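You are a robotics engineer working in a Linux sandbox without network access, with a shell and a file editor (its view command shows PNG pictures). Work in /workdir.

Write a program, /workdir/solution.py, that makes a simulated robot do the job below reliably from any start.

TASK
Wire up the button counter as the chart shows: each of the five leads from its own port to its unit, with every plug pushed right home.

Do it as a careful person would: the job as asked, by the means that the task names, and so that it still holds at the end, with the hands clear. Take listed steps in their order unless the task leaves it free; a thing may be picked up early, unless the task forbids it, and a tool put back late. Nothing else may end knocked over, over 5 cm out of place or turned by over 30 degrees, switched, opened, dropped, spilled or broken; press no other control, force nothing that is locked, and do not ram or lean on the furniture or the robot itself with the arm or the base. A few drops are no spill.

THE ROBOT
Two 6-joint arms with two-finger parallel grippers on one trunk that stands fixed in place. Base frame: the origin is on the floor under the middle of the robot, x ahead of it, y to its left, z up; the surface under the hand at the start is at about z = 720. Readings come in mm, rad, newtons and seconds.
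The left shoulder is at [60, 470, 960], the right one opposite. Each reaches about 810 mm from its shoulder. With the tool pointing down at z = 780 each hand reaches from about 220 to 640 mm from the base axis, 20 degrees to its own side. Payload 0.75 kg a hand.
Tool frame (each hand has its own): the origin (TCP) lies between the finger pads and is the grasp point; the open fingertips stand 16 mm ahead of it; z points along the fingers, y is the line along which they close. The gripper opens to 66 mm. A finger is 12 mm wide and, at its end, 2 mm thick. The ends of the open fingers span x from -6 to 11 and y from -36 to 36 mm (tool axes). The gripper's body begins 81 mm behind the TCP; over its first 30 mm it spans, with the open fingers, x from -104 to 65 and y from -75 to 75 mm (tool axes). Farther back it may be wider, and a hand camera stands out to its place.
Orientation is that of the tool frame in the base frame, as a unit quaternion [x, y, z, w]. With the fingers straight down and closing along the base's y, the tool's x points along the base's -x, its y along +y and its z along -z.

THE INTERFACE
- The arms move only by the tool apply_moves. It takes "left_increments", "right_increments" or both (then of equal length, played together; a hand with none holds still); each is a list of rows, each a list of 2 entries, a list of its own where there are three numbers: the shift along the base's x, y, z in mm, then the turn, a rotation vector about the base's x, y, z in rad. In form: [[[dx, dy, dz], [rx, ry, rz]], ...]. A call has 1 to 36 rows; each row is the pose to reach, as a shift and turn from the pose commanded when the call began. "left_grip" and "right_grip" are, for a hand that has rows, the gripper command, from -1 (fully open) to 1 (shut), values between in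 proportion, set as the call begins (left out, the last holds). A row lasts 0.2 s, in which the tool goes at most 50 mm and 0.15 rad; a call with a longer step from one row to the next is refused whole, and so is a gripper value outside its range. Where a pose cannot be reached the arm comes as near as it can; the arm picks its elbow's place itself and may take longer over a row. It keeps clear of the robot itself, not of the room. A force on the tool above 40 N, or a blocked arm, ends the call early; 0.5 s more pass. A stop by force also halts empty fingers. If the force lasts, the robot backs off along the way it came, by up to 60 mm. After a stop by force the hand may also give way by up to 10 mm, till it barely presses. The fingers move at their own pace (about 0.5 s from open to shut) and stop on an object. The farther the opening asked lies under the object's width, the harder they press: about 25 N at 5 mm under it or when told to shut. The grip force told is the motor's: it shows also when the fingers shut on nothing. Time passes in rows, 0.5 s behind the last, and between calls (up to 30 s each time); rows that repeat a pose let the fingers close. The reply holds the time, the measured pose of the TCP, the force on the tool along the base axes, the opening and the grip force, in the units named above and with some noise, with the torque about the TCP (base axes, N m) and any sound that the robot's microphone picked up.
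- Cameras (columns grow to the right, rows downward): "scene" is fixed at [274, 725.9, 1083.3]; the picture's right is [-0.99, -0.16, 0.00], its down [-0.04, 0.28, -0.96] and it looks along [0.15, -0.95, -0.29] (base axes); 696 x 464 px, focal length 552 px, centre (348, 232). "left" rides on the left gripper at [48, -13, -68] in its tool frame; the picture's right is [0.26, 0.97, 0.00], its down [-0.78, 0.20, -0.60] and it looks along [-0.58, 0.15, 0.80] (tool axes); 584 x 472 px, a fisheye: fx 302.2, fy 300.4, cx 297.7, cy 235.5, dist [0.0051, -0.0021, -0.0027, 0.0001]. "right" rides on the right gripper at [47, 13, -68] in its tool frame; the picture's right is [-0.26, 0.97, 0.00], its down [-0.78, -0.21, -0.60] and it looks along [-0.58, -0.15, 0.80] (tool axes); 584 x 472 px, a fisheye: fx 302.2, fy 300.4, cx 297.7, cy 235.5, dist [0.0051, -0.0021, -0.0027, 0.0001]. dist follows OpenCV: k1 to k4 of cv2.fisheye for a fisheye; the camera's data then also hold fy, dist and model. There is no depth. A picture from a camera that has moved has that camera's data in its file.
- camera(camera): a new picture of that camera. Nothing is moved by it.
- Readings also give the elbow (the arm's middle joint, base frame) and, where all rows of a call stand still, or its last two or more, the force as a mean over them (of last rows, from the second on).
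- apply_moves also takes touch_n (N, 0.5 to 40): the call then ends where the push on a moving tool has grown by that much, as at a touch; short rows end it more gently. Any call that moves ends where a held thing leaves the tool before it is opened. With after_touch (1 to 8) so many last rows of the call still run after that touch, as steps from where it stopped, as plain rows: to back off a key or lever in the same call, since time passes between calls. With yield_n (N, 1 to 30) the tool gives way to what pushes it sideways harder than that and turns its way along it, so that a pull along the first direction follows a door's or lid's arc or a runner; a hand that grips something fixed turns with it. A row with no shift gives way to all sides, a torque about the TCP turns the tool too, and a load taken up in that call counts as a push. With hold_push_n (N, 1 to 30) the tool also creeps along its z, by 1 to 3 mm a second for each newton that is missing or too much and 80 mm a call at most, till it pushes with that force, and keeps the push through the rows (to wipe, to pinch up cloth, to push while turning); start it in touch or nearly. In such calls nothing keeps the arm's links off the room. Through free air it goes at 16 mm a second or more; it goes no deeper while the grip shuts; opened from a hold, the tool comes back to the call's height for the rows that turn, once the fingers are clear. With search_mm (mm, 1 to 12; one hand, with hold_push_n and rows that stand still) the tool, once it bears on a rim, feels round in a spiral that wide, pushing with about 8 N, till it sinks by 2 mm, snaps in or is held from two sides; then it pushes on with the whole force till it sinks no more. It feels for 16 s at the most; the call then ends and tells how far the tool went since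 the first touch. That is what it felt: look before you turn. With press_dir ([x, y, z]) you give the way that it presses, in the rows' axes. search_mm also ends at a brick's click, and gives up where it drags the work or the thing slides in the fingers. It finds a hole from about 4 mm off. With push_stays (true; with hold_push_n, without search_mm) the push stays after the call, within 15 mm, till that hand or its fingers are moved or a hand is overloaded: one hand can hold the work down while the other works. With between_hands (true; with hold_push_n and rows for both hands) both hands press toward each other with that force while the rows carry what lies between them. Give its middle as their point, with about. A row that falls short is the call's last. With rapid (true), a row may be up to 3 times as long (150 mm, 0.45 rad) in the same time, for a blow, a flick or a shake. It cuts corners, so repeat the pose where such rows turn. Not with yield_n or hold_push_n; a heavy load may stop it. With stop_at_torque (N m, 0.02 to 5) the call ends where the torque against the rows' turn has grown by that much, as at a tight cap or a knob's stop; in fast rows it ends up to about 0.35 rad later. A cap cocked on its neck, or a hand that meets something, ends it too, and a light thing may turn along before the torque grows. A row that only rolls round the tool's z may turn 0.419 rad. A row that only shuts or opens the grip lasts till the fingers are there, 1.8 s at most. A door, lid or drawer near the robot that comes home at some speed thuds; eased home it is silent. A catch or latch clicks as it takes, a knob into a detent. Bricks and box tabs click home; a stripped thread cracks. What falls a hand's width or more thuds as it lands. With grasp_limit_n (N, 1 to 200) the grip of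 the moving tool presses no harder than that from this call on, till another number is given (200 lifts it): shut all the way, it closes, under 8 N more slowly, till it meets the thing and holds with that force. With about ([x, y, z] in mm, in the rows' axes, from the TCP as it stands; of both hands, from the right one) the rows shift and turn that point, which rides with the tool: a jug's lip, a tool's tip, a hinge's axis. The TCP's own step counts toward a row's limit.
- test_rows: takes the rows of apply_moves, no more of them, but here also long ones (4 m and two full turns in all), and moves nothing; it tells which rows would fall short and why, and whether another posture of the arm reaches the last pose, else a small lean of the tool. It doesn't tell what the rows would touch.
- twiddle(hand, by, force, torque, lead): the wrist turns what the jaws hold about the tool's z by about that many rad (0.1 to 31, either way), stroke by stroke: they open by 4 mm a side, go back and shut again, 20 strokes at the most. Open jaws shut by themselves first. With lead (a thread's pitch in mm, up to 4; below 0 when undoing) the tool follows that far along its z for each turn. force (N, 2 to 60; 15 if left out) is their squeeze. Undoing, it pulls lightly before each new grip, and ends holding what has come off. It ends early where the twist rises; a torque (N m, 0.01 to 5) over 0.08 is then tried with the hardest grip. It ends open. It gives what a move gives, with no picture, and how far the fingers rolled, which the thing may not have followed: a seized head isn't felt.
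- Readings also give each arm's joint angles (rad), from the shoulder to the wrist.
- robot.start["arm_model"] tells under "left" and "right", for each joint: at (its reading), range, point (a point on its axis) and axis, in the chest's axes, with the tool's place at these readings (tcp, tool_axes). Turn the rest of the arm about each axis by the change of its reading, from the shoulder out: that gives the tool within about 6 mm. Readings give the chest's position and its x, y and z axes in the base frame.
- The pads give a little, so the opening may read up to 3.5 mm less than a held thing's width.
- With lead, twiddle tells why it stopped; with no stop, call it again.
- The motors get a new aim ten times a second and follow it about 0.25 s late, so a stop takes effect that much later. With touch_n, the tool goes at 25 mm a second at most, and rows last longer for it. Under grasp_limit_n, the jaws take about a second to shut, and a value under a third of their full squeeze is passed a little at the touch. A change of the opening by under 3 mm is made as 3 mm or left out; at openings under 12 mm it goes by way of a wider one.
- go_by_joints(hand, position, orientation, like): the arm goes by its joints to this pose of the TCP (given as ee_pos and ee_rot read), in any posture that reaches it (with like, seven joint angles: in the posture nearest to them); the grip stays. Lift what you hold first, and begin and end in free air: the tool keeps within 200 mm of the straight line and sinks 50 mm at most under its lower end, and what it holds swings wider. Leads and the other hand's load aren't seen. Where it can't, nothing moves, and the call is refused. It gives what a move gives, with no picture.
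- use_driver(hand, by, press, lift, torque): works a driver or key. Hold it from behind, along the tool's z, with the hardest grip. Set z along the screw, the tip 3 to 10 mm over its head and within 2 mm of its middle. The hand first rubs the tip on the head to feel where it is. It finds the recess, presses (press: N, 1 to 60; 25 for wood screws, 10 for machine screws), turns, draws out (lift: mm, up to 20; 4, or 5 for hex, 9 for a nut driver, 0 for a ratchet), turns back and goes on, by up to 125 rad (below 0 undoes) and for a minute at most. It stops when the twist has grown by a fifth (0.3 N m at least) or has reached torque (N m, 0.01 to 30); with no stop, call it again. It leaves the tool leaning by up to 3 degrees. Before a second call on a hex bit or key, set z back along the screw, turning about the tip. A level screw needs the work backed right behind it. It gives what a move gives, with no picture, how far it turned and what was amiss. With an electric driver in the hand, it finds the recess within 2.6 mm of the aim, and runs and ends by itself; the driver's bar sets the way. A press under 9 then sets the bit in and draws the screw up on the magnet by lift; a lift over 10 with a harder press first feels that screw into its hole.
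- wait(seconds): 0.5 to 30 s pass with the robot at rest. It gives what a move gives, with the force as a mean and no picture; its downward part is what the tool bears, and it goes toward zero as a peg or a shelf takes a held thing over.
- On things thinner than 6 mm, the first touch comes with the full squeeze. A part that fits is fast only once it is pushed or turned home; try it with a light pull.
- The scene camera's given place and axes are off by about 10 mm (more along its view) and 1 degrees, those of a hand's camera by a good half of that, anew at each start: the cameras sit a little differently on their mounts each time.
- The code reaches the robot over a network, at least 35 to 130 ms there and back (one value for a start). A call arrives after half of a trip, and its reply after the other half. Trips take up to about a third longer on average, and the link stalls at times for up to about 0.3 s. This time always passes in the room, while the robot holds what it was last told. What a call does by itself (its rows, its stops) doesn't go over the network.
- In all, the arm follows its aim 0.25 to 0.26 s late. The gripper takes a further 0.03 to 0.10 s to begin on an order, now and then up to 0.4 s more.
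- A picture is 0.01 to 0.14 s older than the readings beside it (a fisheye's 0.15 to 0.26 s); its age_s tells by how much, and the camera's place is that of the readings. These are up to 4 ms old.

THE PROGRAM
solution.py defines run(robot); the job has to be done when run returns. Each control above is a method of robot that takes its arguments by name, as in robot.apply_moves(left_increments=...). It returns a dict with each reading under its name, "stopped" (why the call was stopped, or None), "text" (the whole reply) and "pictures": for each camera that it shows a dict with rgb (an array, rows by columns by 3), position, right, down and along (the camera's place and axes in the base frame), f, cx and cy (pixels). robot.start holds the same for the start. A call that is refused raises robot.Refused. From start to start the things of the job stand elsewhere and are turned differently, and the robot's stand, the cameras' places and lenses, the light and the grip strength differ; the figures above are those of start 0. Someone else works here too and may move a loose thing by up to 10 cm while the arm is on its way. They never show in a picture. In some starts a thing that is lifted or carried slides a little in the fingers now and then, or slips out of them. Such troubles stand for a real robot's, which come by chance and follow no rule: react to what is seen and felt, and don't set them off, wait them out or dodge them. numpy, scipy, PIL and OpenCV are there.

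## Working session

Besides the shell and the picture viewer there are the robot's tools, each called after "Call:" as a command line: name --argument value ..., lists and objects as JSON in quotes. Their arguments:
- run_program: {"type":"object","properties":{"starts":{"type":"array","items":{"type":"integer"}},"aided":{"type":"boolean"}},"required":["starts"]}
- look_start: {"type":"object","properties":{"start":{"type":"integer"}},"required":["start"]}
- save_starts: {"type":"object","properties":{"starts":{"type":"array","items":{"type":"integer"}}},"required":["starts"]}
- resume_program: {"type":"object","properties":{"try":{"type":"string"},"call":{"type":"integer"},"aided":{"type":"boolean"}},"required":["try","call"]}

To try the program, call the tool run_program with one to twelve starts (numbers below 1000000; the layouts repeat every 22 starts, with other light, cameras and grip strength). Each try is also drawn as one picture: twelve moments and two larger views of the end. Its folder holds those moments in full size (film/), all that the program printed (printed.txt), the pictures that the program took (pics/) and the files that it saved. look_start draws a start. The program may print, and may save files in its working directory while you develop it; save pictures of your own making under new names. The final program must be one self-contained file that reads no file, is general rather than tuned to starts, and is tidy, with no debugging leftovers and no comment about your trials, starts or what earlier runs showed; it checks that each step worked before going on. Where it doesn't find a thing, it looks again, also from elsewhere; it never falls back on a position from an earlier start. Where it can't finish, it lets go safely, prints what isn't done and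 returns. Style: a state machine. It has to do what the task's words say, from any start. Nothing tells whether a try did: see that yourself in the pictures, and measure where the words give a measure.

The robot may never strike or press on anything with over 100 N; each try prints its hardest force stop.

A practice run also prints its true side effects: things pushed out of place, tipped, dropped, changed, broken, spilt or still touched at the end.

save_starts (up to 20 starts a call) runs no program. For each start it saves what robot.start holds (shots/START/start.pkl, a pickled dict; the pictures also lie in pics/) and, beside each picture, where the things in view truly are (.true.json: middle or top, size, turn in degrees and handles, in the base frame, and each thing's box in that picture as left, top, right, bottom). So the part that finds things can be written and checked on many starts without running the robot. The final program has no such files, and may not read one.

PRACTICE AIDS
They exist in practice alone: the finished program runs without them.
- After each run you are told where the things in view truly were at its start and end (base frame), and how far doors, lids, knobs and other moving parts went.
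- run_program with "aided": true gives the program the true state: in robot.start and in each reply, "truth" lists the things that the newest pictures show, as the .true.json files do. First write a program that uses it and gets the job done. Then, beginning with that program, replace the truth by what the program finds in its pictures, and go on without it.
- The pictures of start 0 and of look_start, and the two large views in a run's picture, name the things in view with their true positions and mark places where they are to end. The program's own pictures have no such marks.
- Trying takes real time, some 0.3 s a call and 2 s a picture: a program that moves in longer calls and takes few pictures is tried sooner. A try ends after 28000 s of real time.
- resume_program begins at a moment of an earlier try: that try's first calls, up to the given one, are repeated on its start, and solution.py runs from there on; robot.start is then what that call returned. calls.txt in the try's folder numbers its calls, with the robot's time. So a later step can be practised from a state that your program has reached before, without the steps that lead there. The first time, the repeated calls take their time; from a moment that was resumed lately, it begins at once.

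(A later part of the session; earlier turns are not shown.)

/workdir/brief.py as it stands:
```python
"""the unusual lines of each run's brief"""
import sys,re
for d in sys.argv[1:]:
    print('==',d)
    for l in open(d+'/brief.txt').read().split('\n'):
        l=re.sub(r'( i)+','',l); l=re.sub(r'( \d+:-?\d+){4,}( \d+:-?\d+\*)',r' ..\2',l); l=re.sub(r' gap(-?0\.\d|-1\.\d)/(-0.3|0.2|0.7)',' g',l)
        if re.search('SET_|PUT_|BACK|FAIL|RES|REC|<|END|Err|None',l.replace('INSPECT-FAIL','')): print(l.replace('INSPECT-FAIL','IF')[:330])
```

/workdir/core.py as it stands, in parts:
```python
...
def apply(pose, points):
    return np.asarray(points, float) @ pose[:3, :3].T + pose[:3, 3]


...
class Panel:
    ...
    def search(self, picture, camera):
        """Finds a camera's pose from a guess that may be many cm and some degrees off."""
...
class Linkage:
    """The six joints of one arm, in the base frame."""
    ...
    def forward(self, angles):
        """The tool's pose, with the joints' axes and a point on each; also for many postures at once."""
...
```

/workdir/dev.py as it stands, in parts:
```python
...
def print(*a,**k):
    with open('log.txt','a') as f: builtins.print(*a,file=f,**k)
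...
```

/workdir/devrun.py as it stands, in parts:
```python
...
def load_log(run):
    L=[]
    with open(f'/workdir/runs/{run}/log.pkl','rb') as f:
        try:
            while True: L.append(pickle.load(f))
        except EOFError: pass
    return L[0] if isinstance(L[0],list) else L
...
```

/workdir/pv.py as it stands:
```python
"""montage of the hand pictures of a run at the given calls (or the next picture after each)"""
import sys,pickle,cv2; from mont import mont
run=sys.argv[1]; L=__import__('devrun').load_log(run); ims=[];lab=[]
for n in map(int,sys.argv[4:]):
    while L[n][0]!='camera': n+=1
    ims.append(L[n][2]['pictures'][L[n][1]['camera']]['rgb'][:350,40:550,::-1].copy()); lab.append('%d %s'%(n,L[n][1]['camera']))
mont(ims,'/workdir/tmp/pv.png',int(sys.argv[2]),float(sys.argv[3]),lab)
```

Call:
run_program --starts '[18,20,10,3,4,5,8,9]' --aided true

```text
start 18: the program ran to its end; ended at 909 s after 598 calls; force stops 0; side effects: none; picture: runs/027_start18/film.png
truly, at the start (base frame, mm): blue lead middle [506.0, 5.0, 722.0]; blue plug middle [507.0, 191.0, 726.0], turned 0.0 degrees; blue plug middle [509.0, -181.0, 726.0], turned -180.0 degrees; red lead middle [330.0, -12.0, 722.0]; red plug middle [302.0, 261.0, 726.0], turned 6.0 degrees; red plug middle [356.0, -285.0, 726.0], turned -176.0 degrees; black lead middle [365.0, -214.0, 722.0]; black plug middle [362.0, 90.0, 726.0], turned 0.0 degrees; black plug middle [367.0, -518.0, 726.0], turned -180.0 degrees; green lead middle [467.0, -154.0, 722.0]; green plug middle [467.0, 87.0, 726.0], turned 9.0 degrees; green plug middle [433.0, -394.0, 726.0], turned 174.0 degrees; yellow lead middle [447.0, -113.0, 724.0]; yellow plug middle [408.0, 59.0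, 726.0], turned 13.0 degrees; yellow plug middle [494.0, -282.0, 726.0], turned -162.0 degrees
truly, at the end (base frame, mm): blue lead middle [435.0, 38.0, 744.0]; blue plug middle [533.0, 95.0, 766.0], turned -90.0 degrees; blue plug middle [533.0, -20.0, 766.0], turned -90.0 degrees; red lead middle [451.0, 51.0, 739.0]; red plug middle [541.0, 245.0, 766.0], turned -90.0 degrees; red plug middle [541.0, -60.0, 766.0], turned -90.0 degrees; black lead middle [404.0, -289.0, 735.0]; black plug middle [530.0, -100.0, 765.0], turned -90.0 degrees; black plug middle [530.0, -475.0, 766.0], turned -90.0 degrees; green lead middle [432.0, -226.0, 738.0]; green plug middle [530.0, -368.0, 766.0], turned -91.0 degrees; yellow lead middle [438.0, -222.0, 747.0]; new sieve middle [387.0, 390.0, 733.0], turned -90.0 degrees; clamp nut middle [457.0, 600.0, 869.0], turned -90.0 degrees; grader lid middle [457.0, 600.0, 844.0], turned -90.0 degrees; red sieve middle [457.0, 600.0, 822.0], turned -90.0 degrees
All five leads are plugged in.

start 20: the program ran to its end; ended at 896 s after 575 calls; force stops 0; side effects: none; picture: runs/027_start20/film.png
truly, at the start (base frame, mm): blue lead middle [472.0, 73.0, 722.0]; blue plug middle [489.0, 258.0, 726.0], turned -4.0 degrees; blue plug middle [433.0, -108.0, 726.0], turned 159.0 degrees; red lead middle [414.0, -1.0, 722.0]; red plug middle [398.0, 272.0, 726.0], turned 4.0 degrees; red plug middle [405.0, -274.0, 726.0], turned 172.0 degrees; black lead middle [322.0, -154.0, 722.0]; black plug middle [305.0, 149.0, 726.0], turned 3.0 degrees; black plug middle [340.0, -457.0, 726.0], turned -177.0 degrees; green lead middle [469.0, -131.0, 722.0]; green plug middle [510.0, 109.0, 726.0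], turned -10.0 degrees; green plug middle [422.0, -370.0, 726.0], turned 168.0 degrees; yellow lead middle [469.0, -118.0, 724.0]; yellow plug middle [454.0, 57.0, 726.0], turned 1.0 degrees; yellow plug middle [470.0, -294.0, 726.0], turned -177.0 degrees
truly, at the end (base frame, mm): blue lead middle [459.0, 45.0, 743.0]; blue plug middle [533.0, 144.0, 766.0], turned -89.0 degrees; blue plug middle [533.0, 29.0, 766.0], turned -88.0 degrees; red lead middle [463.0, 87.0, 747.0]; red plug middle [541.0, 295.0, 766.0], turned 112.0 degrees; red plug middle [541.0, -10.0, 766.0], turned -90.0 degrees; black lead middle [437.0, -197.0, 737.0]; black plug middle [531.0, -50.0, 765.0], turned -90.0 degrees; black plug middle [531.0, -425.0, 766.0], turned -90.0 degrees; green lead middle [414.0, -198.0, 740.0]; green plug middle [530.0, -90.0, 766.0], turned -89.0 degrees; green plug middle [530.0, -318.0, 766.0], turned -90.0 degrees; yellow lead middle [468.0, -131.0, 745.0]; new sieve middle [387.0, 440.0, 733.0], turned -90.0 degrees; clamp nut middle [457.0, 650.0, 869.0], turned -90.0 degrees; grader lid middle [457.0, 650.0, 844.0], turned -90.0 degrees
All five leads are plugged in.

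start 10: the program ran to its end; ended at 699 s after 446 calls; force stops 0; side effects: none; picture: runs/027_start10/film.png
truly, at the start (base frame, mm): blue lead middle [395.0, 4.0, 722.0]; blue plug middle [412.0, 190.0, 726.0], turned -5.0 degrees; blue plug middle [377.0, -181.0, 726.0], turned 175.0 degrees; red lead middle [268.0, 30.0, 723.0]; red plug middle [235.0, 302.0, 726.0], turned 8.0 degrees; red plug middle [276.0, -242.0, 726.0], turned 171.0 degrees; black lead middle [299.0, -180.0, 724.0]; black plug middle [274.0, 120.0, 726.0], turned 9.0 degrees; black plug middle [341.0, -480.0, 726.0], turned -173.0 degrees; green lead middle [323.0, -82.0, 722.0]; green plug middle [357.0, 158.0, 726.0], turned -7.0 degrees; green plug middle [291.0, -323.0, 726.0], turned 179.0 degrees; yellow lead middle [407.0, -203.0, 722.0]; yellow plug middle [442.0, -31.0, 726.0], turned -12.0 degrees; yellow plug middle [371.0, -375.0, 726.0], turned 168.0 degrees; new sieve middle [337.0, 440.0, 733.0], turned -90.0 degrees
truly, at the end (base frame, mm): blue lead middle [386.0, 85.0, 742.0]; blue plug middle [483.0, 145.0, 766.0], turned -26.0 degrees; blue plug middle [483.0, 30.0, 766.0], turned -90.0 degrees; red lead middle [393.0, 121.0, 748.0]; red plug middle [491.0, 295.0, 766.0], turned -90.0 degrees; red plug middle [491.0, -10.0, 766.0], turned -90.0 degrees; black lead middle [413.0, -183.0, 749.0]; black plug middle [481.0, -50.0, 766.0], turned -90.0 degrees; black plug middle [481.0, -425.0, 766.0], turned -91.0 degrees; green lead middle [366.0, -211.0, 740.0]; green plug middle [480.0, -90.0, 767.0], turned -90.0 degrees; green plug middle [480.0, -319.0, 766.0], turned -88.0 degrees; yellow lead middle [389.0, -174.0, 749.0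]; yellow plug middle [483.0, -130.0, 766.0], turned -90.0 degrees; yellow plug middle [483.0, -218.0, 766.0], turned -90.0 degrees; new sieve middle [337.0, 440.0, 733.0], turned -90.0 degrees
All five leads are plugged in.

start 3: the program ran to its end; ended at 676 s after 433 calls; force stops 0; side effects: none; picture: runs/027_start3/film.png
truly, at the start (base frame, mm): blue lead middle [423.0, -44.0, 722.0]; blue plug middle [422.0, 142.0, 726.0], turned 0.0 degrees; blue plug middle [424.0, -230.0, 726.0], turned -180.0 degrees; red lead middle [345.0, -2.0, 722.0]; red plug middle [323.0, 271.0, 726.0], turned 5.0 degrees; red plug middle [367.0, -276.0, 726.0], turned -175.0 degrees; black lead middle [307.0, -248.0, 722.0]; black plug middle [292.0, 55.0, 726.0], turned 3.0 degrees; black plug middle [323.0, -551.0, 726.0], turned -177.0 degrees; green lead middle [405.0, -291.0, 722.0]; green plug middle [375.0, -49.0, 726.0], turned 7.0 degrees; green plug middle [435.0, -532.0, 726.0], turned -173.0 degrees; yellow lead middle [497.0, -290.0, 722.0]; yellow plug middle [499.0, -114.0, 726.0], turned -1.0 degrees; yellow plug middle [495.0, -466.0, 726.0], turned 179.0 degrees; new sieve middle [387.0, 390.0, 733.0], turned -90.0 degrees
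truly, at the end (base frame, mm): blue lead middle [442.0, 17.0, 747.0]; blue plug middle [533.0, 95.0, 766.0], turned -5.0 degrees; blue plug middle [533.0, -20.0, 766.0], turned -89.0 degrees; red lead middle [415.0, 90.0, 740.0]; red plug middle [541.0, 245.0, 766.0], turned -90.0 degrees; red plug middle [541.0, -60.0, 766.0], turned -90.0 degrees; black lead middle [443.0, -236.0, 751.0]; black plug middle [531.0, -100.0, 766.0], turned -91.0 degrees; black plug middle [531.0, -475.0, 766.0], turned -90.0 degrees; green lead middle [413.0, -254.0, 740.0]; green plug middle [530.0, -140.0, 766.0], turned -89.0 degrees; green plug middle [530.0, -368.0, 766.0], turned -90.0 degrees; yellow lead middle [439.0, -226.0, 742.0]; yellow plug middle [533.0, -180.0, 766.0], turned -90.0 degrees; yellow plug middle [533.0, -268.0, 766.0], turned -90.0 degrees; new sieve middle [387.0, 390.0, 733.0], turned -90.0 degrees
All five leads are plugged in.

start 4: the program ran to its end; ended at 966 s after 617 calls; force stops 0; side effects: none; picture: runs/027_start4/film.png
truly, at the start (base frame, mm): blue lead middle [432.0, 71.0, 722.0]; blue plug middle [424.0, 256.0, 726.0], turned 0.0 degrees; blue plug middle [446.0, -115.0, 726.0], turned -176.0 degrees; red lead middle [391.0, -28.0, 722.0]; red plug middle [391.0, 244.0, 726.0], turned 5.0 degrees; red plug middle [425.0, -295.0, 726.0], turned -160.0 degrees; black lead middle [351.0, -190.0, 722.0]; black plug middle [289.0, 107.0, 726.0], turned 12.0 degrees; black plug middle [413.0, -488.0, 726.0], turned -168.0 degrees; green lead middle [439.0, -153.0, 726.0]; green plug middle [411.0, 85.0, 729.0], turned 20.0 degrees; green plug middle [447.0, -394.0, 726.0], turned -175.0 degrees; yellow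 lead middle [517.0, -250.0, 722.0]; yellow plug middle [517.0, -74.0, 726.0], turned 0.0 degrees; yellow plug middle [517.0, -426.0, 726.0], turned -180.0 degrees
truly, at the end (base frame, mm): blue lead middle [455.0, 3.0, 744.0]; blue plug middle [533.0, 95.0, 766.0], turned -89.0 degrees; blue plug middle [533.0, -20.0, 766.0], turned -89.0 degrees; red lead middle [436.0, 73.0, 737.0]; red plug middle [541.0, 245.0, 766.0], turned -90.0 degrees; red plug middle [541.0, -60.0, 766.0], turned -90.0 degrees; black lead middle [438.0, -252.0, 734.0]; black plug middle [531.0, -475.0, 766.0], turned -90.0 degrees; green lead middle [461.0, -198.0, 740.0]; green plug middle [530.0, -367.0, 766.0], turned -92.0 degrees; yellow lead middle [439.0, -225.0, 745.0]; new sieve middle [387.0, 390.0, 733.0], turned -90.0 degrees; grader lid middle [457.0, 600.0, 844.0], turned -90.0 degrees; cracked sieve middle [457.0, 600.0, 801.0], turned -90.0 degrees; blue sieve middle [457.0, 600.0, 780.0], turned -90.0 degrees; green sieve middle [457.0, 600.0, 759.0], turned -90.0 degrees
All five leads are plugged in.

start 5: the program ran to its end; ended at 766 s after 509 calls; force stops 0; side effects: none; picture: runs/027_start5/film.png
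truly, at the start (base frame, mm): blue lead middle [406.0, 168.0, 722.0]; blue plug middle [417.0, 354.0, 726.0], turned -4.0 degrees; blue plug middle [394.0, -17.0, 726.0], turned 176.0 degrees; red lead middle [301.0, -24.0, 722.0]; red plug middle [283.0, 249.0, 726.0], turned 4.0 degrees; red plug middle [320.0, -297.0, 726.0], turned -176.0 degrees; black lead middle [355.0, -30.0, 722.0]; black plug middle [344.0, 273.0, 726.0], turned 2.0 degrees; black plug middle [366.0, -334.0, 726.0], turned -178.0 degrees; green lead middle [413.0, -156.0, 722.0]; green plug middle [433.0, 87.0, 726.0], turned -9.0 degrees; green plug middle [399.0, -399.0, 726.0], turned 176.0 degrees; yellow lead middle [439.0, -247.0, 722.0]; yellow plug middle [438.0, -71.0, 726.0], turned 2.0 degrees; yellow plug middle [440.0, -423.0, 726.0], turned -179.0 degrees
truly, at the end (base frame, mm): blue lead middle [398.0, 56.0, 751.0]; blue plug middle [483.0, 145.0, 766.0], turned -90.0 degrees; blue plug middle [483.0, 29.0, 766.0], turned -89.0 degrees; red lead middle [377.0, 117.0, 739.0]; red plug middle [491.0, 295.0, 766.0], turned -90.0 degrees; red plug middle [491.0, -10.0, 766.0], turned -90.0 degrees; black lead middle [373.0, -202.0, 741.0]; black plug middle [480.0, -50.0, 766.0], turned -91.0 degrees; black plug middle [480.0, -425.0, 767.0], turned 180.0 degrees; green lead middle [420.0, -140.0, 752.0]; green plug middle [480.0, -90.0, 766.0], turned -90.0 degrees; green plug middle [480.0, -317.0, 766.0], turned -92.0 degrees; yellow lead middle [389.0, -175.0, 745.0]; yellow plug middle [483.0, -130.0, 766.0], turned -90.0 degrees; yellow plug middle [483.0, -218.0, 766.0], turned -90.0 degrees; new sieve middle [337.0, 440.0, 733.0], turned -90.0 degrees
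All five leads are plugged in.

start 8: the program ran to its end; ended at 797 s after 519 calls; force stops 0; side effects: none; picture: runs/027_start8/film.png
truly, at the start (base frame, mm): blue lead middle [415.0, 68.0, 722.0]; blue plug middle [395.0, 253.0, 726.0], turned 6.0 degrees; blue plug middle [436.0, -117.0, 726.0], turned -174.0 degrees; red lead middle [328.0, 12.0, 722.0]; red plug middle [300.0, 283.0, 726.0], turned 1.0 degrees; red plug middle [325.0, -259.0, 726.0], turned 172.0 degrees; black lead middle [285.0, -124.0, 723.0]; black plug middle [317.0, 168.0, 728.0], turned -26.0 degrees; black plug middle [296.0, -425.0, 726.0], turned 179.0 degrees; green lead middle [401.0, -145.0, 723.0]; green plug middle [463.0, 88.0, 726.0], turned -25.0 degrees; green plug middle [372.0, -386.0, 726.0], turned 175.0 degrees; yellow lead middle [497.0, -276.0, 722.0]; yellow plug middle [504.0, -100.0, 726.0], turned -2.0 degrees; yellow plug middle [491.0, -451.0, 726.0], turned 178.0 degrees; new sieve middle [387.0, 390.0, 733.0], turned -90.0 degrees
truly, at the end (base frame, mm): blue lead middle [441.0, 46.0, 746.0]; blue plug middle [533.0, 95.0, 766.0], turned 90.0 degrees; blue plug middle [533.0, -20.0, 766.0], turned -89.0 degrees; red lead middle [441.0, 74.0, 740.0]; red plug middle [541.0, 245.0, 766.0], turned -90.0 degrees; red plug middle [541.0, -60.0, 766.0], turned -90.0 degrees; black lead middle [423.0, -257.0, 733.0]; black plug middle [531.0, -100.0, 766.0], turned -90.0 degrees; black plug middle [530.0, -475.0, 765.0], turned -91.0 degrees; green lead middle [421.0, -228.0, 741.0]; green plug middle [530.0, -140.0, 767.0], turned -90.0 degrees; green plug middle [530.0, -368.0, 765.0], turned -91.0 degrees; yellow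 lead middle [443.0, -236.0, 743.0]; yellow plug middle [533.0, -180.0, 766.0], turned -90.0 degrees; yellow plug middle [533.0, -268.0, 766.0], turned -90.0 degrees; new sieve middle [387.0, 390.0, 733.0], turned -90.0 degrees
All five leads are plugged in.

start 9: the program ran to its end; ended at 649 s after 419 calls; force stops 0; side effects: none; picture: runs/027_start9/film.png
truly, at the start (base frame, mm): blue lead middle [406.0, 164.0, 722.0]; blue plug middle [432.0, 348.0, 726.0], turned -8.0 degrees; blue plug middle [379.0, -20.0, 726.0], turned 172.0 degrees; red lead middle [290.0, -35.0, 722.0]; red plug middle [295.0, 239.0, 726.0], turned -1.0 degrees; red plug middle [285.0, -309.0, 726.0], turned 179.0 degrees; black lead middle [342.0, -112.0, 722.0]; black plug middle [367.0, 191.0, 726.0], turned -5.0 degrees; black plug middle [317.0, -415.0, 726.0], turned 175.0 degrees; green lead middle [418.0, -40.0, 722.0]; green plug middle [458.0, 200.0, 726.0], turned -10.0 degrees; green plug middle [377.0, -281.0, 726.0], turned 170.0 degrees; yellow lead middle [445.0, -100.0, 722.0]; yellow plug middle [465.0, 75.0, 726.0], turned -7.0 degrees; yellow plug middle [425.0, -275.0, 726.0], turned 173.0 degrees
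truly, at the end (base frame, mm): blue lead middle [384.0, 88.0, 745.0]; blue plug middle [483.0, 145.0, 766.0], turned -90.0 degrees; blue plug middle [483.0, 30.0, 766.0], turned -90.0 degrees; red lead middle [381.0, 113.0, 738.0]; red plug middle [491.0, 295.0, 766.0], turned -90.0 degrees; red plug middle [491.0, -10.0, 766.0], turned -90.0 degrees; black lead middle [371.0, -208.0, 736.0]; black plug middle [481.0, -50.0, 766.0], turned -91.0 degrees; black plug middle [481.0, -425.0, 766.0], turned -90.0 degrees; green lead middle [407.0, -177.0, 744.0]; green plug middle [480.0, -90.0, 767.0], turned -91.0 degrees; green plug middle [480.0, -318.0, 767.0], turned 90.0 degrees; yellow lead middle [391.0, -177.0, 747.0]; yellow plug middle [483.0, -130.0, 766.0], turned -90.0 degrees; yellow plug middle [483.0, -218.0, 766.0], turned -90.0 degrees; new sieve middle [337.0, 440.0, 733.0], turned -90.0 degrees
All five leads are plugged in.
```

```bash
cd /workdir && python brief.py runs/027_* | cut -c1-300
```

```text
== runs/027_start10
 100 bla(-156,-429,-83) r(15,18)>battery: w12.0 h.63 .. 13:10* 13:11 gapNone/-0.3
 212 yel(-133,-338,-74) r(15,18)>start k: w11.9 h.78 4:2 7:6 10:12* 10:14 gapNone/-0.3
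 243 bla(-214,157,105) r(5,34) move: w11.9 SET_DOWN
 336 gre(-192,137,104) r(86,18,0,0,-0.3) move: w2.5 SET_DOWN
END calls 446 cpu 52 wall 1014 missing []
== runs/027_start18
  35 yel(-138,157,103) r(15,26,-10,0,0.7)>START: w12.5 SET_DOWN
  61 yel(-142,124,88) r(15,26)>START: w11.9 h.76 4:1 7:1 8:1 BACK_OFF h.87 4:1 7:1 8:1 BACK_OFF h.83 4:1 7:1 8:1 BACK_OFF h.85 4:2 7:5 10:10 10:14* 10:15 g
 206 red(-209,-84,-88) r(26,18) move: w11.9 SET_DOWN
 255 bla(-181,-474,-99) r(15,11)>battery: w11.9 h.72 SET_DOWN
 471 blu(-42,-76,-52)? r(98,18,0,0,-0.3)s110 move: w3.5 <484 blocked> PUT_BACK
 490 blu(-40,-80,-54) l(134,34,0,0,-0.3)s130 move: w2.0 SET_DOWN
 514 blu(-127,163,-36) l(50,18,0,0,-0.3) move: w2.9 SET_DOWN
 561 check g gap1.0/0.2 g g gap1.1/1.2 w16.2 RESEAT 22:12 22:12 25:12 25:12 g
END calls 598 cpu 59 wall 1187 missing []
== runs/027_start20
 354 gre(-36,132,82) l(15,4,-18,0,0.7) move: w0.0 GRASP-FAIL
 367 gre(-27,130,76) l(15,4,-28,0,0.7) move: w0.0 GRASP-FAIL
 378 gre(-15,125,70) l(26,11,-28,0,0.7) move: w0.0 GRASP-FAIL
 390 gre(-15,125,70)? r(230,18,0,0,-0.3)s110 move: <405 blocked> SET_DOWN PUT_BACK
 444 gre(-16,128,69)? r(230,4,0,0,-0.3)s110 move: w2.8 SET_DOWN
 473 gre(-72,0,28)? r(62,18,0,0,-0.3)s109 move: w1.8 SET_DOWN
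 527 check g w12.0 RESEAT 10:11 13:11 13:12 g
 542 check gap1.0/0.2 w15.8 RESEAT 13:10 16:11 16:11 g
END calls 575 cpu 54 wall 1220 missing []
== runs/027_start3
 277 bla(-241,-327,-85) r(15,18)>battery: w12.0 h.67 4:3 7:5 10:10* 10:10 gapNone/-0.3
 346 red(-225,410,83)? l(50,18,0,0,-0.3)s105 move: w2.5 SET_DOWN
 397 check gapNone/-0.3 w12.0 RESEAT 10:13 13:13 13:13 gapNone/-0.3
END calls 433 cpu 44 wall 820 missing []
== runs/027_start4
 248 gre(-99,-300,-85) r(15,18)>label p: w15.8 DRAPED259 PUT_BACK
 312 yel(-30,51,32) r(62,18,0,0,-0.3)s72 move: w0.0 GRASP-FAIL
 324 gre(-135,185,89)? r(230,18,0,0,-0.3)s110 move: APPROACH-FAIL
 330 gre(-99,-297,-96) r(86,18,0,0,-0.3)s62 move: w2.2 SET_DOWN
 356 gre(-67,-292,-58) r(15,18)>label p: w15.8 h.89 .. 13:9* 13:10 g CHOOSE-FAIL
 408 gre(-130,163,93)? r(182,18,0,0,-0.3)s110 move: w2.2 <420 stoppedn row 5 (right hand): the held > SET_DOWN RECOVER
 437 gre(-117,134,92) r(15,26,-10,0,0.7)>PRINT: w15.8 SET_DOWN
 494 yel(-24,94,52)? r(134,18,0,0,-0.3)s110 move: w2.3 SET_DOWN
 515 yel(-144,-84,27) r(50,4,0,0,-0.3) move: w2.3 SET_DOWN
 569 check g g g g g w16.0 RESEAT 13:10 16:10 16:10 g
 592 check gap1.4/0.7 w11.9 RESEAT 10:10 13:11 13:11 gap1.3/-0.3
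END calls 617 cpu 70 wall 1407 missing []
== runs/027_start5
 255 gre(-64,137,81) l(15,4) move: w15.9 SET_DOWN
 281 gre(-224,158,133) r(15,18,-10,0,0.7)>PRINT: w15.9 h.93 4:3 7:3 8:3 11:3 14:3 BACK_OFF h.87 4:2 7:2 8:3 11:3 14:3 BACK_OFF h.91 4:2 7:2 8:2 11:2 BACK_OFF h.89 .. 13:10* 13:10 g
 474 check g g gapNone/-0.3 w11.8 RESEAT 13:14 16:14 16:14 g
END calls 509 cpu 45 wall 1183 missing []
== runs/027_start8
 352 red(-176,-89,-119) r(5,18,-10,0,0.7) move: w11.9 SET_DOWN
 403 gre(-161,145,83) r(50,18,0,0,-0.3) move: w2.4 SET_DOWN
 421 gre(-177,115,70) r(15,26)>PRINT: w15.8 h.96 4:1 7:1 8:2 BACK_OFF h.93 .. 10:10* 10:10 g
 470 check g g g g g gap2.1/-0.3 w11.9 RESEAT 16:9 19:9 22:10 22:10 g
 496 check g g gap1.9/-0.3 w11.0 RESEAT 13:13 16:13 16:13 g
END calls 519 cpu 49 wall 1180 missing []
== runs/027_start9
  67 gre(-38,249,79) l(15,26,-10,0,0.7) move: w16.4 SET_DOWN
END calls 419 cpu 44 wall 742 missing []
```

```bash
cd /workdir && sed 's/ i//g' runs/027_start9/brief.txt | cut -c1-250; python - <<'E'
from devrun import *
L=load_log('027_start9'); last=None
for i,l in enumerate(L):
    for t in l[2].get('truth',[]) or []:
        if t['name']=='green plug' and t['centre'][1]<-200:
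            k={a:(np.round(b).tolist() if a in('centre','yaw','tilt') else b) for a,b in t.items() if a in('centre','yaw','tilt','size')}
            if k!=last: print(i,k)
            last=k
E
```

```text
  35 yel(-72,-222,-96) r(15,11)>start k: w12.0 h.83 4:1 7:4 8:9 10:14* 10:15 gap0.2/-0.3
  67 gre(-38,249,79) l(15,26,-10,0,0.7) move: w16.4 SET_DOWN
  93 gre(-247,194,132) r(15,26,-10,0,0.7)>PRINT: w15.9 h.87 4:2 7:3 8:4 11:7 10:10* 10:10 gap-0.6/0.2
 126 yel(-79,63,58) r(15,26)>START: w12.0 h.76 4:2 7:6 10:11 10:15* 10:15 gap-0.2/-0.3
 155 red(-211,-249,-91) r(15,18)>FEEDER: w12.0 h.87 4:2 7:9 10:18 10:20 10:21 13:23 13:26 13:30* 13:32 gap0.1/-0.3
 200 bla(-129,241,85) l(15,26)>POWER: w12.0 h.59 4:1 7:2 8:4 11:6 10:7 13:9* 13:9 gap0.8/-0.3
 235 blu(-139,35,-106) l(15,26)>GATE: w12.0 h.78 4:3 7:6 10:10 10:11 10:14 10:15* 10:15 gap0.8/-0.3
 269 blu(-101,346,58) l(15,18)>light g: w12.0 h.83 4:2 7:5 10:10 10:14* 10:14 gap-0.3/-0.3
 298 red(-194,353,67) l(15,18)>bowl fe: w12.0 h.85 4:3 7:10 10:18 10:20 10:22 13:25 13:28 13:31* 13:32 gap-0.4/-0.3
 335 bla(-178,-442,-81) r(15,18)>battery: w12.0 h.67 4:2 7:4 8:6 10:7 13:10* 13:11 gap-0.4/-0.3
 365 gre(-140,-228,-128) r(20,11,-10,0,0.7)>label p: w16.9 h.78 4:2 7:2 8:2 11:3 14:7 10:9* 10:9 gap-0.3/0.2
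 397 check gap-0.5/-0.3 gap-0.1/0.2 gap-0.2/-0.3 gap-0.1/-0.3 gap-0.5/0.2 gap-1.1/-0.3 gap-0.0/-0.3 gap0.5/-0.3 gap-0.0/-0.3 gap-0.1/-0.3
END calls 419 cpu 44 wall 742 missing []
0 {'centre': [377.0, -281.0, 726.0], 'size': [17.0, 12.0, 51.0], 'yaw': 170.0, 'tilt': 90}
75 {'centre': [378.0, -280.0, 726.0], 'size': [17.0, 12.0, 51.0], 'yaw': 171.0, 'tilt': 90}
76 {'centre': [375.0, -296.0, 726.0], 'size': [17.0, 12.0, 51.0], 'yaw': 169.0, 'tilt': 90}
77 {'centre': [377.0, -286.0, 726.0], 'size': [17.0, 12.0, 51.0], 'yaw': 171.0, 'tilt': 90}
79 {'centre': [378.0, -285.0, 726.0], 'size': [17.0, 12.0, 51.0], 'yaw': 167.0, 'tilt': 90}
103 {'centre': [377.0, -291.0, 726.0], 'size': [17.0, 12.0, 51.0], 'yaw': 163.0, 'tilt': 90}
104 {'centre': [378.0, -289.0, 726.0], 'size': [17.0, 12.0, 51.0], 'yaw': 164.0, 'tilt': 90}
106 {'centre': [357.0, -278.0, 726.0], 'size': [17.0, 12.0, 51.0], 'yaw': -35.0, 'tilt': 90}
138 {'centre': [357.0, -278.0, 726.0], 'size': [17.0, 12.0, 51.0], 'yaw': -36.0, 'tilt': 90}
140 {'centre': [357.0, -278.0, 726.0], 'size': [17.0, 12.0, 51.0], 'yaw': -37.0, 'tilt': 90}
372 {'centre': [358.0, -279.0, 726.0], 'size': [17.0, 12.0, 51.0], 'yaw': -37.0, 'tilt': 90}
373 {'centre': [358.0, -279.0, 731.0], 'size': [17.0, 12.0, 51.0], 'yaw': -37.0, 'tilt': 90}
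374 {'centre': [369.0, -266.0, 733.0], 'size': [17.0, 12.0, 51.0], 'yaw': -37.0, 'tilt': 90}
375 {'centre': [369.0, -266.0, 800.0], 'size': [17.0, 12.0, 51.0], 'yaw': -37.0, 'tilt': 90}
377 {'centre': [379.0, -318.0, 794.0], 'size': [17.0, 12.0, 51.0], 'yaw': 90.0, 'tilt': 90}
379 {'centre': [448.0, -319.0, 765.0], 'size': [17.0, 12.0, 51.0], 'yaw': 91.0, 'tilt': 91}
381 {'centre': [458.0, -318.0, 765.0], 'size': [17.0, 12.0, 51.0], 'yaw': 90.0, 'tilt': 91}
382 {'centre': [469.0, -319.0, 765.0], 'size': [17.0, 12.0, 51.0], 'yaw': 90.0, 'tilt': 91}
383 {'centre': [449.0, -318.0, 765.0], 'size': [17.0, 12.0, 51.0], 'yaw': 90.0, 'tilt': 91}
384 {'centre': [459.0, -318.0, 765.0], 'size': [17.0, 12.0, 51.0], 'yaw': 91.0, 'tilt': 91}
385 {'centre': [469.0, -318.0, 765.0], 'size': [17.0, 12.0, 51.0], 'yaw': 91.0, 'tilt': 91}
386 {'centre': [473.0, -318.0, 765.0], 'size': [17.0, 12.0, 51.0], 'yaw': 91.0, 'tilt': 91}
387 {'centre': [474.0, -318.0, 766.0], 'size': [17.0, 12.0, 51.0], 'yaw': 91.0, 'tilt': 91}
390 {'centre': [479.0, -318.0, 766.0], 'size': [17.0, 12.0, 51.0], 'yaw': 91.0, 'tilt': 90}
391 {'centre': [480.0, -318.0, 767.0], 'size': [17.0, 12.0, 51.0], 'yaw': 91.0, 'tilt': 89}
392 {'centre': [480.0, -318.0, 767.0], 'size': [17.0, 12.0, 51.0], 'yaw': 91.0, 'tilt': 88}
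394 {'centre': [480.0, -318.0, 767.0], 'size': [17.0, 12.0, 51.0], 'yaw': 90.0, 'tilt': 88}
```

```bash
cd /workdir && cat > seg.sh <<'E'
#!/bin/bash
awk -v a=$2 -v b=$3 '$1 ~ /^[0-9]+$/ {p=($1>=a && $1<=b)} p' runs/$1/log.txt | cut -c1-${4:-210}
E
chmod +x seg.sh; ./seg.sh 027_start20 354 410; echo; ./seg.sh 027_start18 471 490; python pv.py 027_start20 3 0.75 354 357 366 370 381 389 394 398 409
```

```text
 354 choose   -> approach green [-35, 148, -40, 82, 1, -2] 1.98 left (15, 4, -18, 0, 0.7) PRINT move slide [ -3. -20.] err [-0.2, -0.0, -0.5, -0.8, 1.4]
 354 approach -> grasp 
      shut 0.0 25.8
 357 grasp    -> survey 
 363 survey   -> choose blu(-117,-66,-117)! gre(-36,132,82)!
 363 choose   -> inspect blue [-125, -80, -39, -118, -1, 5] 1.56 left (182, 18, 0, 0, -0.3) GATE move slide [-71. 109.] err [2.1, 13.0, -0.2, -40.8, -1.0]
 363 inspect  -> choose 
 365 choose   -> inspect green [-35, 148, -40, 82, 1, -2] 1.98 left (11, 4, -18, 0, 0.7) PRINT move slide [ -3. -20.] err [-10.2, 3.0, -0.5, 5.2, 1.4]
 365 inspect  -> choose 
 367 choose   -> approach green [-24, 146, -40, 77, 0, -1] 1.98 left (15, 4, -28, 0, 0.7) PRINT move slide [ -5. -19.] err [-0.6, 0.7, -0.3, -0.4, 0.3]
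 367 approach -> grasp 
      shut 0.0 26.0
 370 grasp    -> survey 
 376 survey   -> choose blu(-117,-66,-117)?! gre(-27,130,76)!
 376 choose   -> inspect green [-24, 146, -40, 77, 0, -1] 1.98 left (15, 11, -28, 0, 0.7) PRINT move slide [ -5. -19.] err [-11.6, 4.7, -0.3, 6.6, 0.3]
 376 inspect  -> choose 
 378 choose   -> approach green [-10, 141, -40, 70, 0, -1] 1.88 left (26, 11, -28, 0, 0.7) PRINT move slide [ -7. -19.] err [0.0, 0.2, -0.3, 0.1, -0.1]
 378 approach -> grasp 
      shut 0.0 26.1
 381 grasp    -> survey 
 387 survey   -> choose blu(-117,-66,-117)?! gre(-15,125,70)
 387 choose   -> inspect green [-10, 141, -40, 70, 0, -1] 1.88 right (158, 18, 0, 0, -0.3) PRINT move slide [0. 0.] err [0.0, 0.2, -0.3, 0.1, -0.1]
 387 inspect  -> choose 
 390 choose   -> approach green [-10, 141, -40, 70, 0, 0] 0.00 right (230, 18, 0, 0, -0.3) PRINT move slide [-50. -98.] err [0.0, 0.2, 0.0, 0.1, 0.0]
 390 approach -> grasp 
      call 398 miss 13.5 [-102.4  -63.4  -14.9] [-6.7 -7.3 14.5]   
      call 399 miss 13.9 [-102.5  -62.9  -15.2] [-4.6 -4.6 21.2]   
 395 grasp    -> lift 
      call 400 miss 10.0 [-102.7  -63.   -15.2] [-2.4 -0.9 22.4]   
      call 401 miss 13.2 [-163.  -158.4  -27.1] [ 5.1 11.2  9.4]   
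      call 402 miss 9.8 [-162.6 -171.2  -27. ] [1.  9.8 6.1]   
      call 403 miss 21.9 [-158.2 -185.8   17.1] [ 0.7  0.  -3. ]   
 399 lift     -> set_down 
      call 405 miss 66.4 [-230.5 -504.6   36.7] [-1.9  4.2  1.9]  stopped in row 13 (right hand): the arm was blocked (forearm on something outsid 
 404 set_down -> put_back 
 405 put_back -> survey 

 471 choose   -> approach blue [-33, -89, -40, -53, 0, 0] 0.00 right (98, 18, 0, 0, -0.3) GATE move slide [-72.  83.] err [-0.8, -0.6, 0.0, 1.2, 0.0]
 471 approach -> grasp 
      shut 3.5 7.4
 477 grasp    -> lift w 3.5/7 err [6.7 8.2 0.1 8.6 0. ] roll 0 pads [-100.2    0.     1.5]
      call 484 miss 94.2 [-93.7  15.3 -17.1] [ 5.3  2.6 -0.5]  stopped in row 6 (right hand): the arm was blocked; the commanded pose is now th 
 482 lift     -> put_back 
      call 485 miss 11.2 [-97.9   2.4   5.4] [ 4.7  7.3 -2.8]   
      call 486 miss 12.7 [-91.9  -0.7 -13.5] [-4.2 -4.   1.6]   
 484 put_back -> survey 
 490 survey   -> choose blu(-40,-80,-54)
 490 choose   -> approach blue [-31, -94, -41, -55, 0, 2] 1.77 left (134, 34, 0, 0, -0.3) GATE move slide [-36. 125.] err [-0.5, -1.1, -1.4, 0.3, 0.5]
 490 approach -> grasp 
      shut 2.0 31.6
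```

View /workdir/tmp/pv.png

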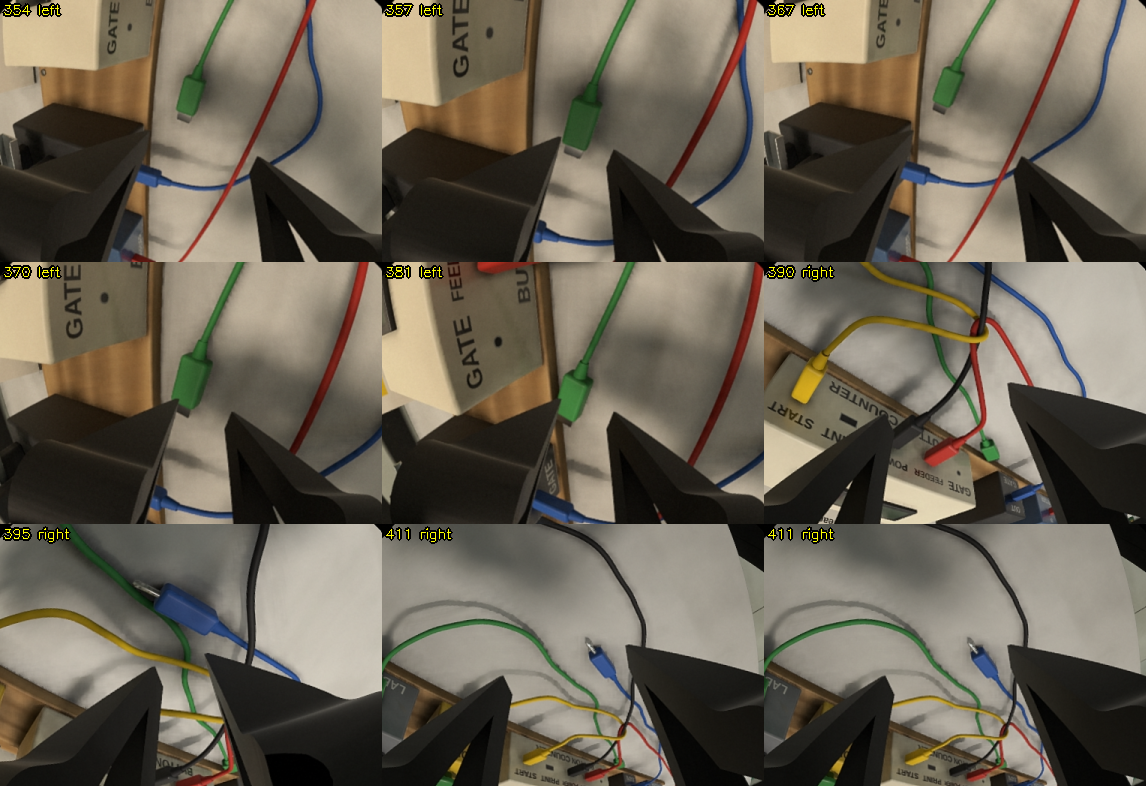

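```bash
cd /workdir && python - <<'E'
from devrun import *
L=load_log('027_start20')
for n in (403,404,405,406):
    r=L[n][2]; print(n,L[n][0],r['stopped'],r['right_ee_pos'],r['right_ee_rot'],r['right_joint angles'],r['right_elbow'],r['right_force'])
print(L[405][2]['text'][:900])
print(len(L[405][1]['right_increments']),np.round(L[405][1]['right_increments'][-1],2))
L=load_log('027_start18')
for n in (483,484,485):
    r=L[n][2]; print(n,L[n][0],r['stopped'],r['right_ee_pos'],r['right_ee_rot'],r['right_joint angles'],r['right_elbow'],r['right_force'])
E
grep -h "blocked" runs/02[3-7]_*/log.txt | cut -c1-200; cat runs/027_start20/printed.txt; sed -n 400,408p runs/027_start20/calls.txt | cut -c1-250
```

```text
403 apply_moves None [384.7, -231.1, 780.1] [-0.529, 0.839, 0.061, 0.11] [0.576, 0.414, 0.0, 2.068, 0.272, 0.452, -0.785] [207.1, -375.0, 1210.9] [0.7, 0.0, -3.0]
404 apply_moves None [384.4, -212.6, 790.5] [-0.538, 0.831, 0.065, 0.126] [0.614, 0.4, 0.0, 2.051, 0.276, 0.449, -0.77] [200.0, -370.9, 1213.0] [0.3, -1.0, -2.9]
405 apply_moves stopped in row 13 (right hand): the arm was blocked (forearm on something outside); the commanded pose is now the measured one [309.5, -553.8, 799.3] [-0.687, 0.712, 0.124, 0.08] [-0.496, 0.234, 0.0, 2.309, 0.314, 0.817, -2.272] [171.9, -531.2, 1237.9] [-1.9, 4.2, 1.9]
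406 apply_moves None [383.1, -218.8, 763.8] [-0.529, 0.838, 0.058, 0.12] [0.611, 0.463, 0.0, 2.065, 0.281, 0.38, -0.764] [213.0, -363.1, 1202.0] [-0.8, -0.4, 2.1]
time: 647.6
left_ee_pos: [324.5, 421.3, 939.3]
left_ee_rot: [0.0, 0.999, -0.02, 0.029]
left_force: [0.4, -0.9, 0.1]
left_torque: [0.11, 0.07, 0.06]
left_grip_width: 66.0
left_grasp_force: 0.1
left_joint angles: [0.159, -0.248, 0.0, 2.255, 0.035, 1.073, 0.141]
left_elbow: [43.9, 472.0, 1264.9]
right_ee_pos: [309.5, -553.8, 799.3]
right_ee_rot: [-0.687, 0.712, 0.124, 0.08]
right_force: [-1.9, 4.2, 1.9]
right_torque: [0.22, 0.0, -0.01]
right_grip_width: 19.8
right_grasp_force: 0.0
right_joint angles: [-0.496, 0.234, 0.0, 2.309, 0.314, 0.817, -2.272]
right_elbow: [171.9, -531.2, 1237.9]
right joints allow a turn about the tool's z of: [5.236, -0.698]
the right forearm leant on something, up to 49 N
chest position: [-0.3, 0.3, 960.0]
chest axes: [[1.0, -0.0001, 0.0001], [0.0001, 1.0, -0.0004], [-0.0001, 0.0004, 1.0]]
hardest press of base, trunk or arm so far: 46 N
stops so far: 1
stopped in 
15 [[ -90.95 -411.91  -34.89]
 [   0.      0.09    0.3 ]]
483 apply_moves None [451.9, -111.5, 739.8] [0.419, 0.899, -0.063, 0.107] [0.831, 0.962, 0.0, 1.131, -0.269, 1.121, 1.827] [249.0, -263.0, 1083.0] [5.5, 6.3, 1.1]
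484 apply_moves stopped in row 6 (right hand): the arm was blocked; the commanded pose is now the measured one [451.4, -88.8, 745.1] [0.468, 0.871, -0.084, 0.124] [0.871, 1.058, 0.0, 0.922, -0.288, 1.29, 1.955] [247.1, -247.1, 1055.0] [5.3, 2.6, -0.5]
485 apply_moves None [447.2, -101.8, 768.2] [0.412, 0.904, -0.054, 0.103] [0.845, 0.908, 0.0, 1.131, -0.25, 1.159, 1.806] [241.1, -266.0, 1097.9] [4.7, 7.3, -2.8]
      call 290 miss 39.5 [-159.2   -7.2   63.1] [ 2.9  6.1 -2.6]  stopped in row 7 (right hand): the arm was blocked; the commanded pose is now th 
      call 546 miss 122.9 [-109.2   -0.3   35.8] [ 3.6  3.4 -2.2]  stopped in row 5 (right hand): the arm was blocked; the commanded pose is now th 
      call 547 miss 114.0 [-108.9   10.2   -0.6] [ 2.9  1.9 -1.5]  stopped in row 6 (right hand): the arm was blocked; the commanded pose is now th 
      call 276 miss 44.1 [-82.5  -5.2  12.8] [ 4.5  1.4 -3.2]  stopped in row 3 (right hand): the arm was blocked; the commanded pose is now th 
      call 217 miss 1.5 [-21.4 194.4  12.1] [ 0.   1.1 -3.9]  stopped in row 9 (left hand): the arm was blocked; the commanded pose is now the 
      F 25w [15.5 -1.6  0.4] err [ 1.2 -1.3 -0.  -0.4  0.2] [ 0.   1.1 -3.9]  the arm was blocked; the comma
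      call 423 miss 81.7 [-90.6 -17.4 -21.8] [ 1.3 -2.2 -0.1]  stopped in row 3 (right hand): the arm was blocked; the commanded pose is now th 
      call 899 miss 43.8 [-154.4   89.8   -1.1] [ 0.6 -0.8 -0.3]  stopped in row 4 (right hand): the arm was blocked; the commanded pose is now th 
      call 489 miss 92.5 [-140.3  -18.4   -5.7] [ 1.  -2.5  0.8]  stopped in row 6 (right hand): the arm was blocked; the commanded pose is now th 
      call 484 miss 94.2 [-93.7  15.3 -17.1] [ 5.3  2.6 -0.5]  stopped in row 6 (right hand): the arm was blocked; the commanded pose is now th 
      call 405 miss 66.4 [-230.5 -504.6   36.7] [-1.9  4.2  1.9]  stopped in row 13 (right hand): the arm was blocked (forearm on something outsid 
All five leads are plugged in.
400 638.0 s apply_moves
401 639.8 s apply_moves
402 641.0 s apply_moves
403 642.5 s apply_moves
404 643.7 s apply_moves
405 647.6 s apply_moves
406 650.8 s apply_moves
407 652.0 s apply_moves
408 653.6 s apply_moves
```

View /workdir/runs/027_start20/film.png

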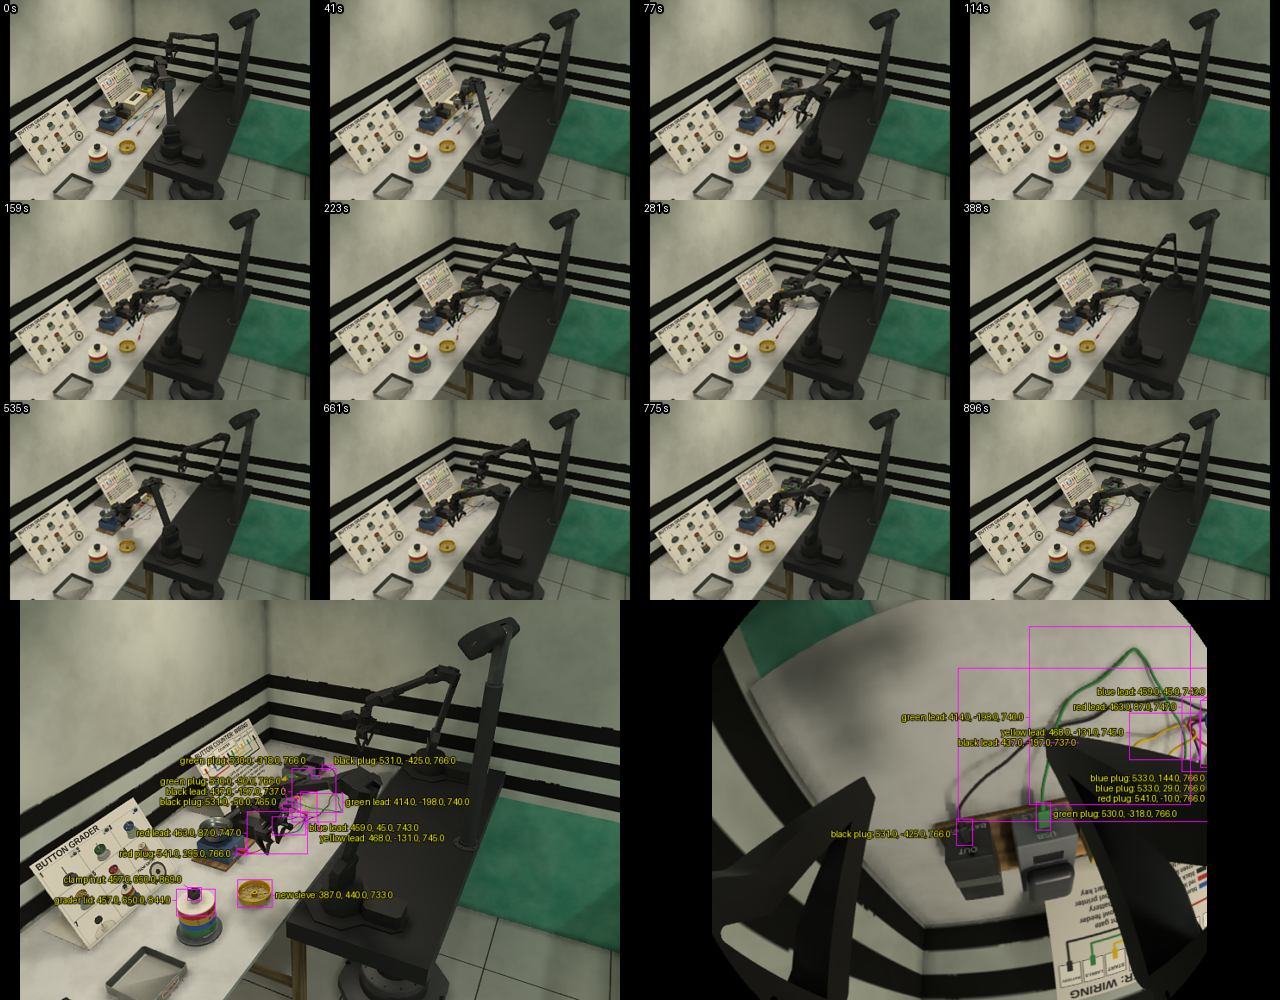

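```bash
cd /workdir && cat > leant.py <<'E'
"""lists unusual lines in the replies of runs"""
import sys,re,collections
from devrun import *
for d in sys.argv[1:]:
    run=d.rstrip('/').split('/')[-1]
    try: L=load_log(run)
    except Exception as e: continue
    seen=set()
    for n,l in enumerate(L):
        for t in l[2].get('text','').split('\n'):
            if re.search('leant|hardest press|struck|bump|torn|thud|knock',t) and t not in seen:
                seen.add(t); print(run,n,t[:150],l[2].get('right_ee_pos') if 'right' in t else l[2].get('left_ee_pos') if 'left' in t else '')
E
python leant.py runs/01[6-9]_* runs/02*
```

```text
024_start1 523 heard: thud 
027_start20 405 the right forearm leant on something, up to 49 N [309.5, -553.8, 799.3]
027_start20 405 hardest press of base, trunk or arm so far: 46 N 
027_start20 406 the right forearm leant on something, up to 22 N [383.1, -218.8, 763.8]
```

```bash
cd /workdir && python - <<'E'
from devrun import *; from core import *; import types
np.set_printoptions(precision=0,suppress=True)
L=load_log('027_start20'); k=Linkage(L[0][2],'right'); O=np.array([546.7,-50,765.5])
r=L[405][2]; q=np.array(r['right_joint angles'])[Linkage.JOINTS]; T,ax,pt=k.forward(q)
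print('tcp',T[:3,3]-O); print(pt-O); print(ax.round(2).tolist()); print(k.wrist)
print('palm',apply(T,PALM).min(0)-O)
for n in (300,310,574,575):
    print(n,L[n][0])
E
python - <<'E'
import cv2,glob
f=sorted(glob.glob('/workdir/runs/027_start20/film/*')); print(f)
E
```

```text
tcp [-238. -504.   34.]
[[-487. -420.  146.]
 [-487. -420.  194.]
 [-375. -481.  472.]
 [-276. -534.  307.]
 [-226. -561.  225.]
 [-232. -531.  124.]]
[[0.0, 0.0, 1.0], [0.48, 0.88, 0.0], [0.48, 0.88, 0.0], [0.5, -0.27, -0.83], [0.68, 0.71, 0.17], [-0.06, 0.29, -0.96]]
[  -0.   -0. -200.]
palm [-312. -596.   60.]
300 apply_moves
310 apply_moves
574 camera
575 apply_moves
['/workdir/runs/027_start20/film/00_0s.png', '/workdir/runs/027_start20/film/01_41s.png', '/workdir/runs/027_start20/film/02_77s.png', '/workdir/runs/027_start20/film/03_114s.png', '/workdir/runs/027_start20/film/04_159s.png', '/workdir/runs/027_start20/film/05_223s.png', '/workdir/runs/027_start20/film/06_281s.png', '/workdir/runs/027_start20/film/07_388s.png', '/workdir/runs/027_start20/film/08_535s.png', '/workdir/runs/027_start20/film/09_661s.png', '/workdir/runs/027_start20/film/10_775s.png', '/workdir/runs/027_start20/film/11_896s.png']
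```

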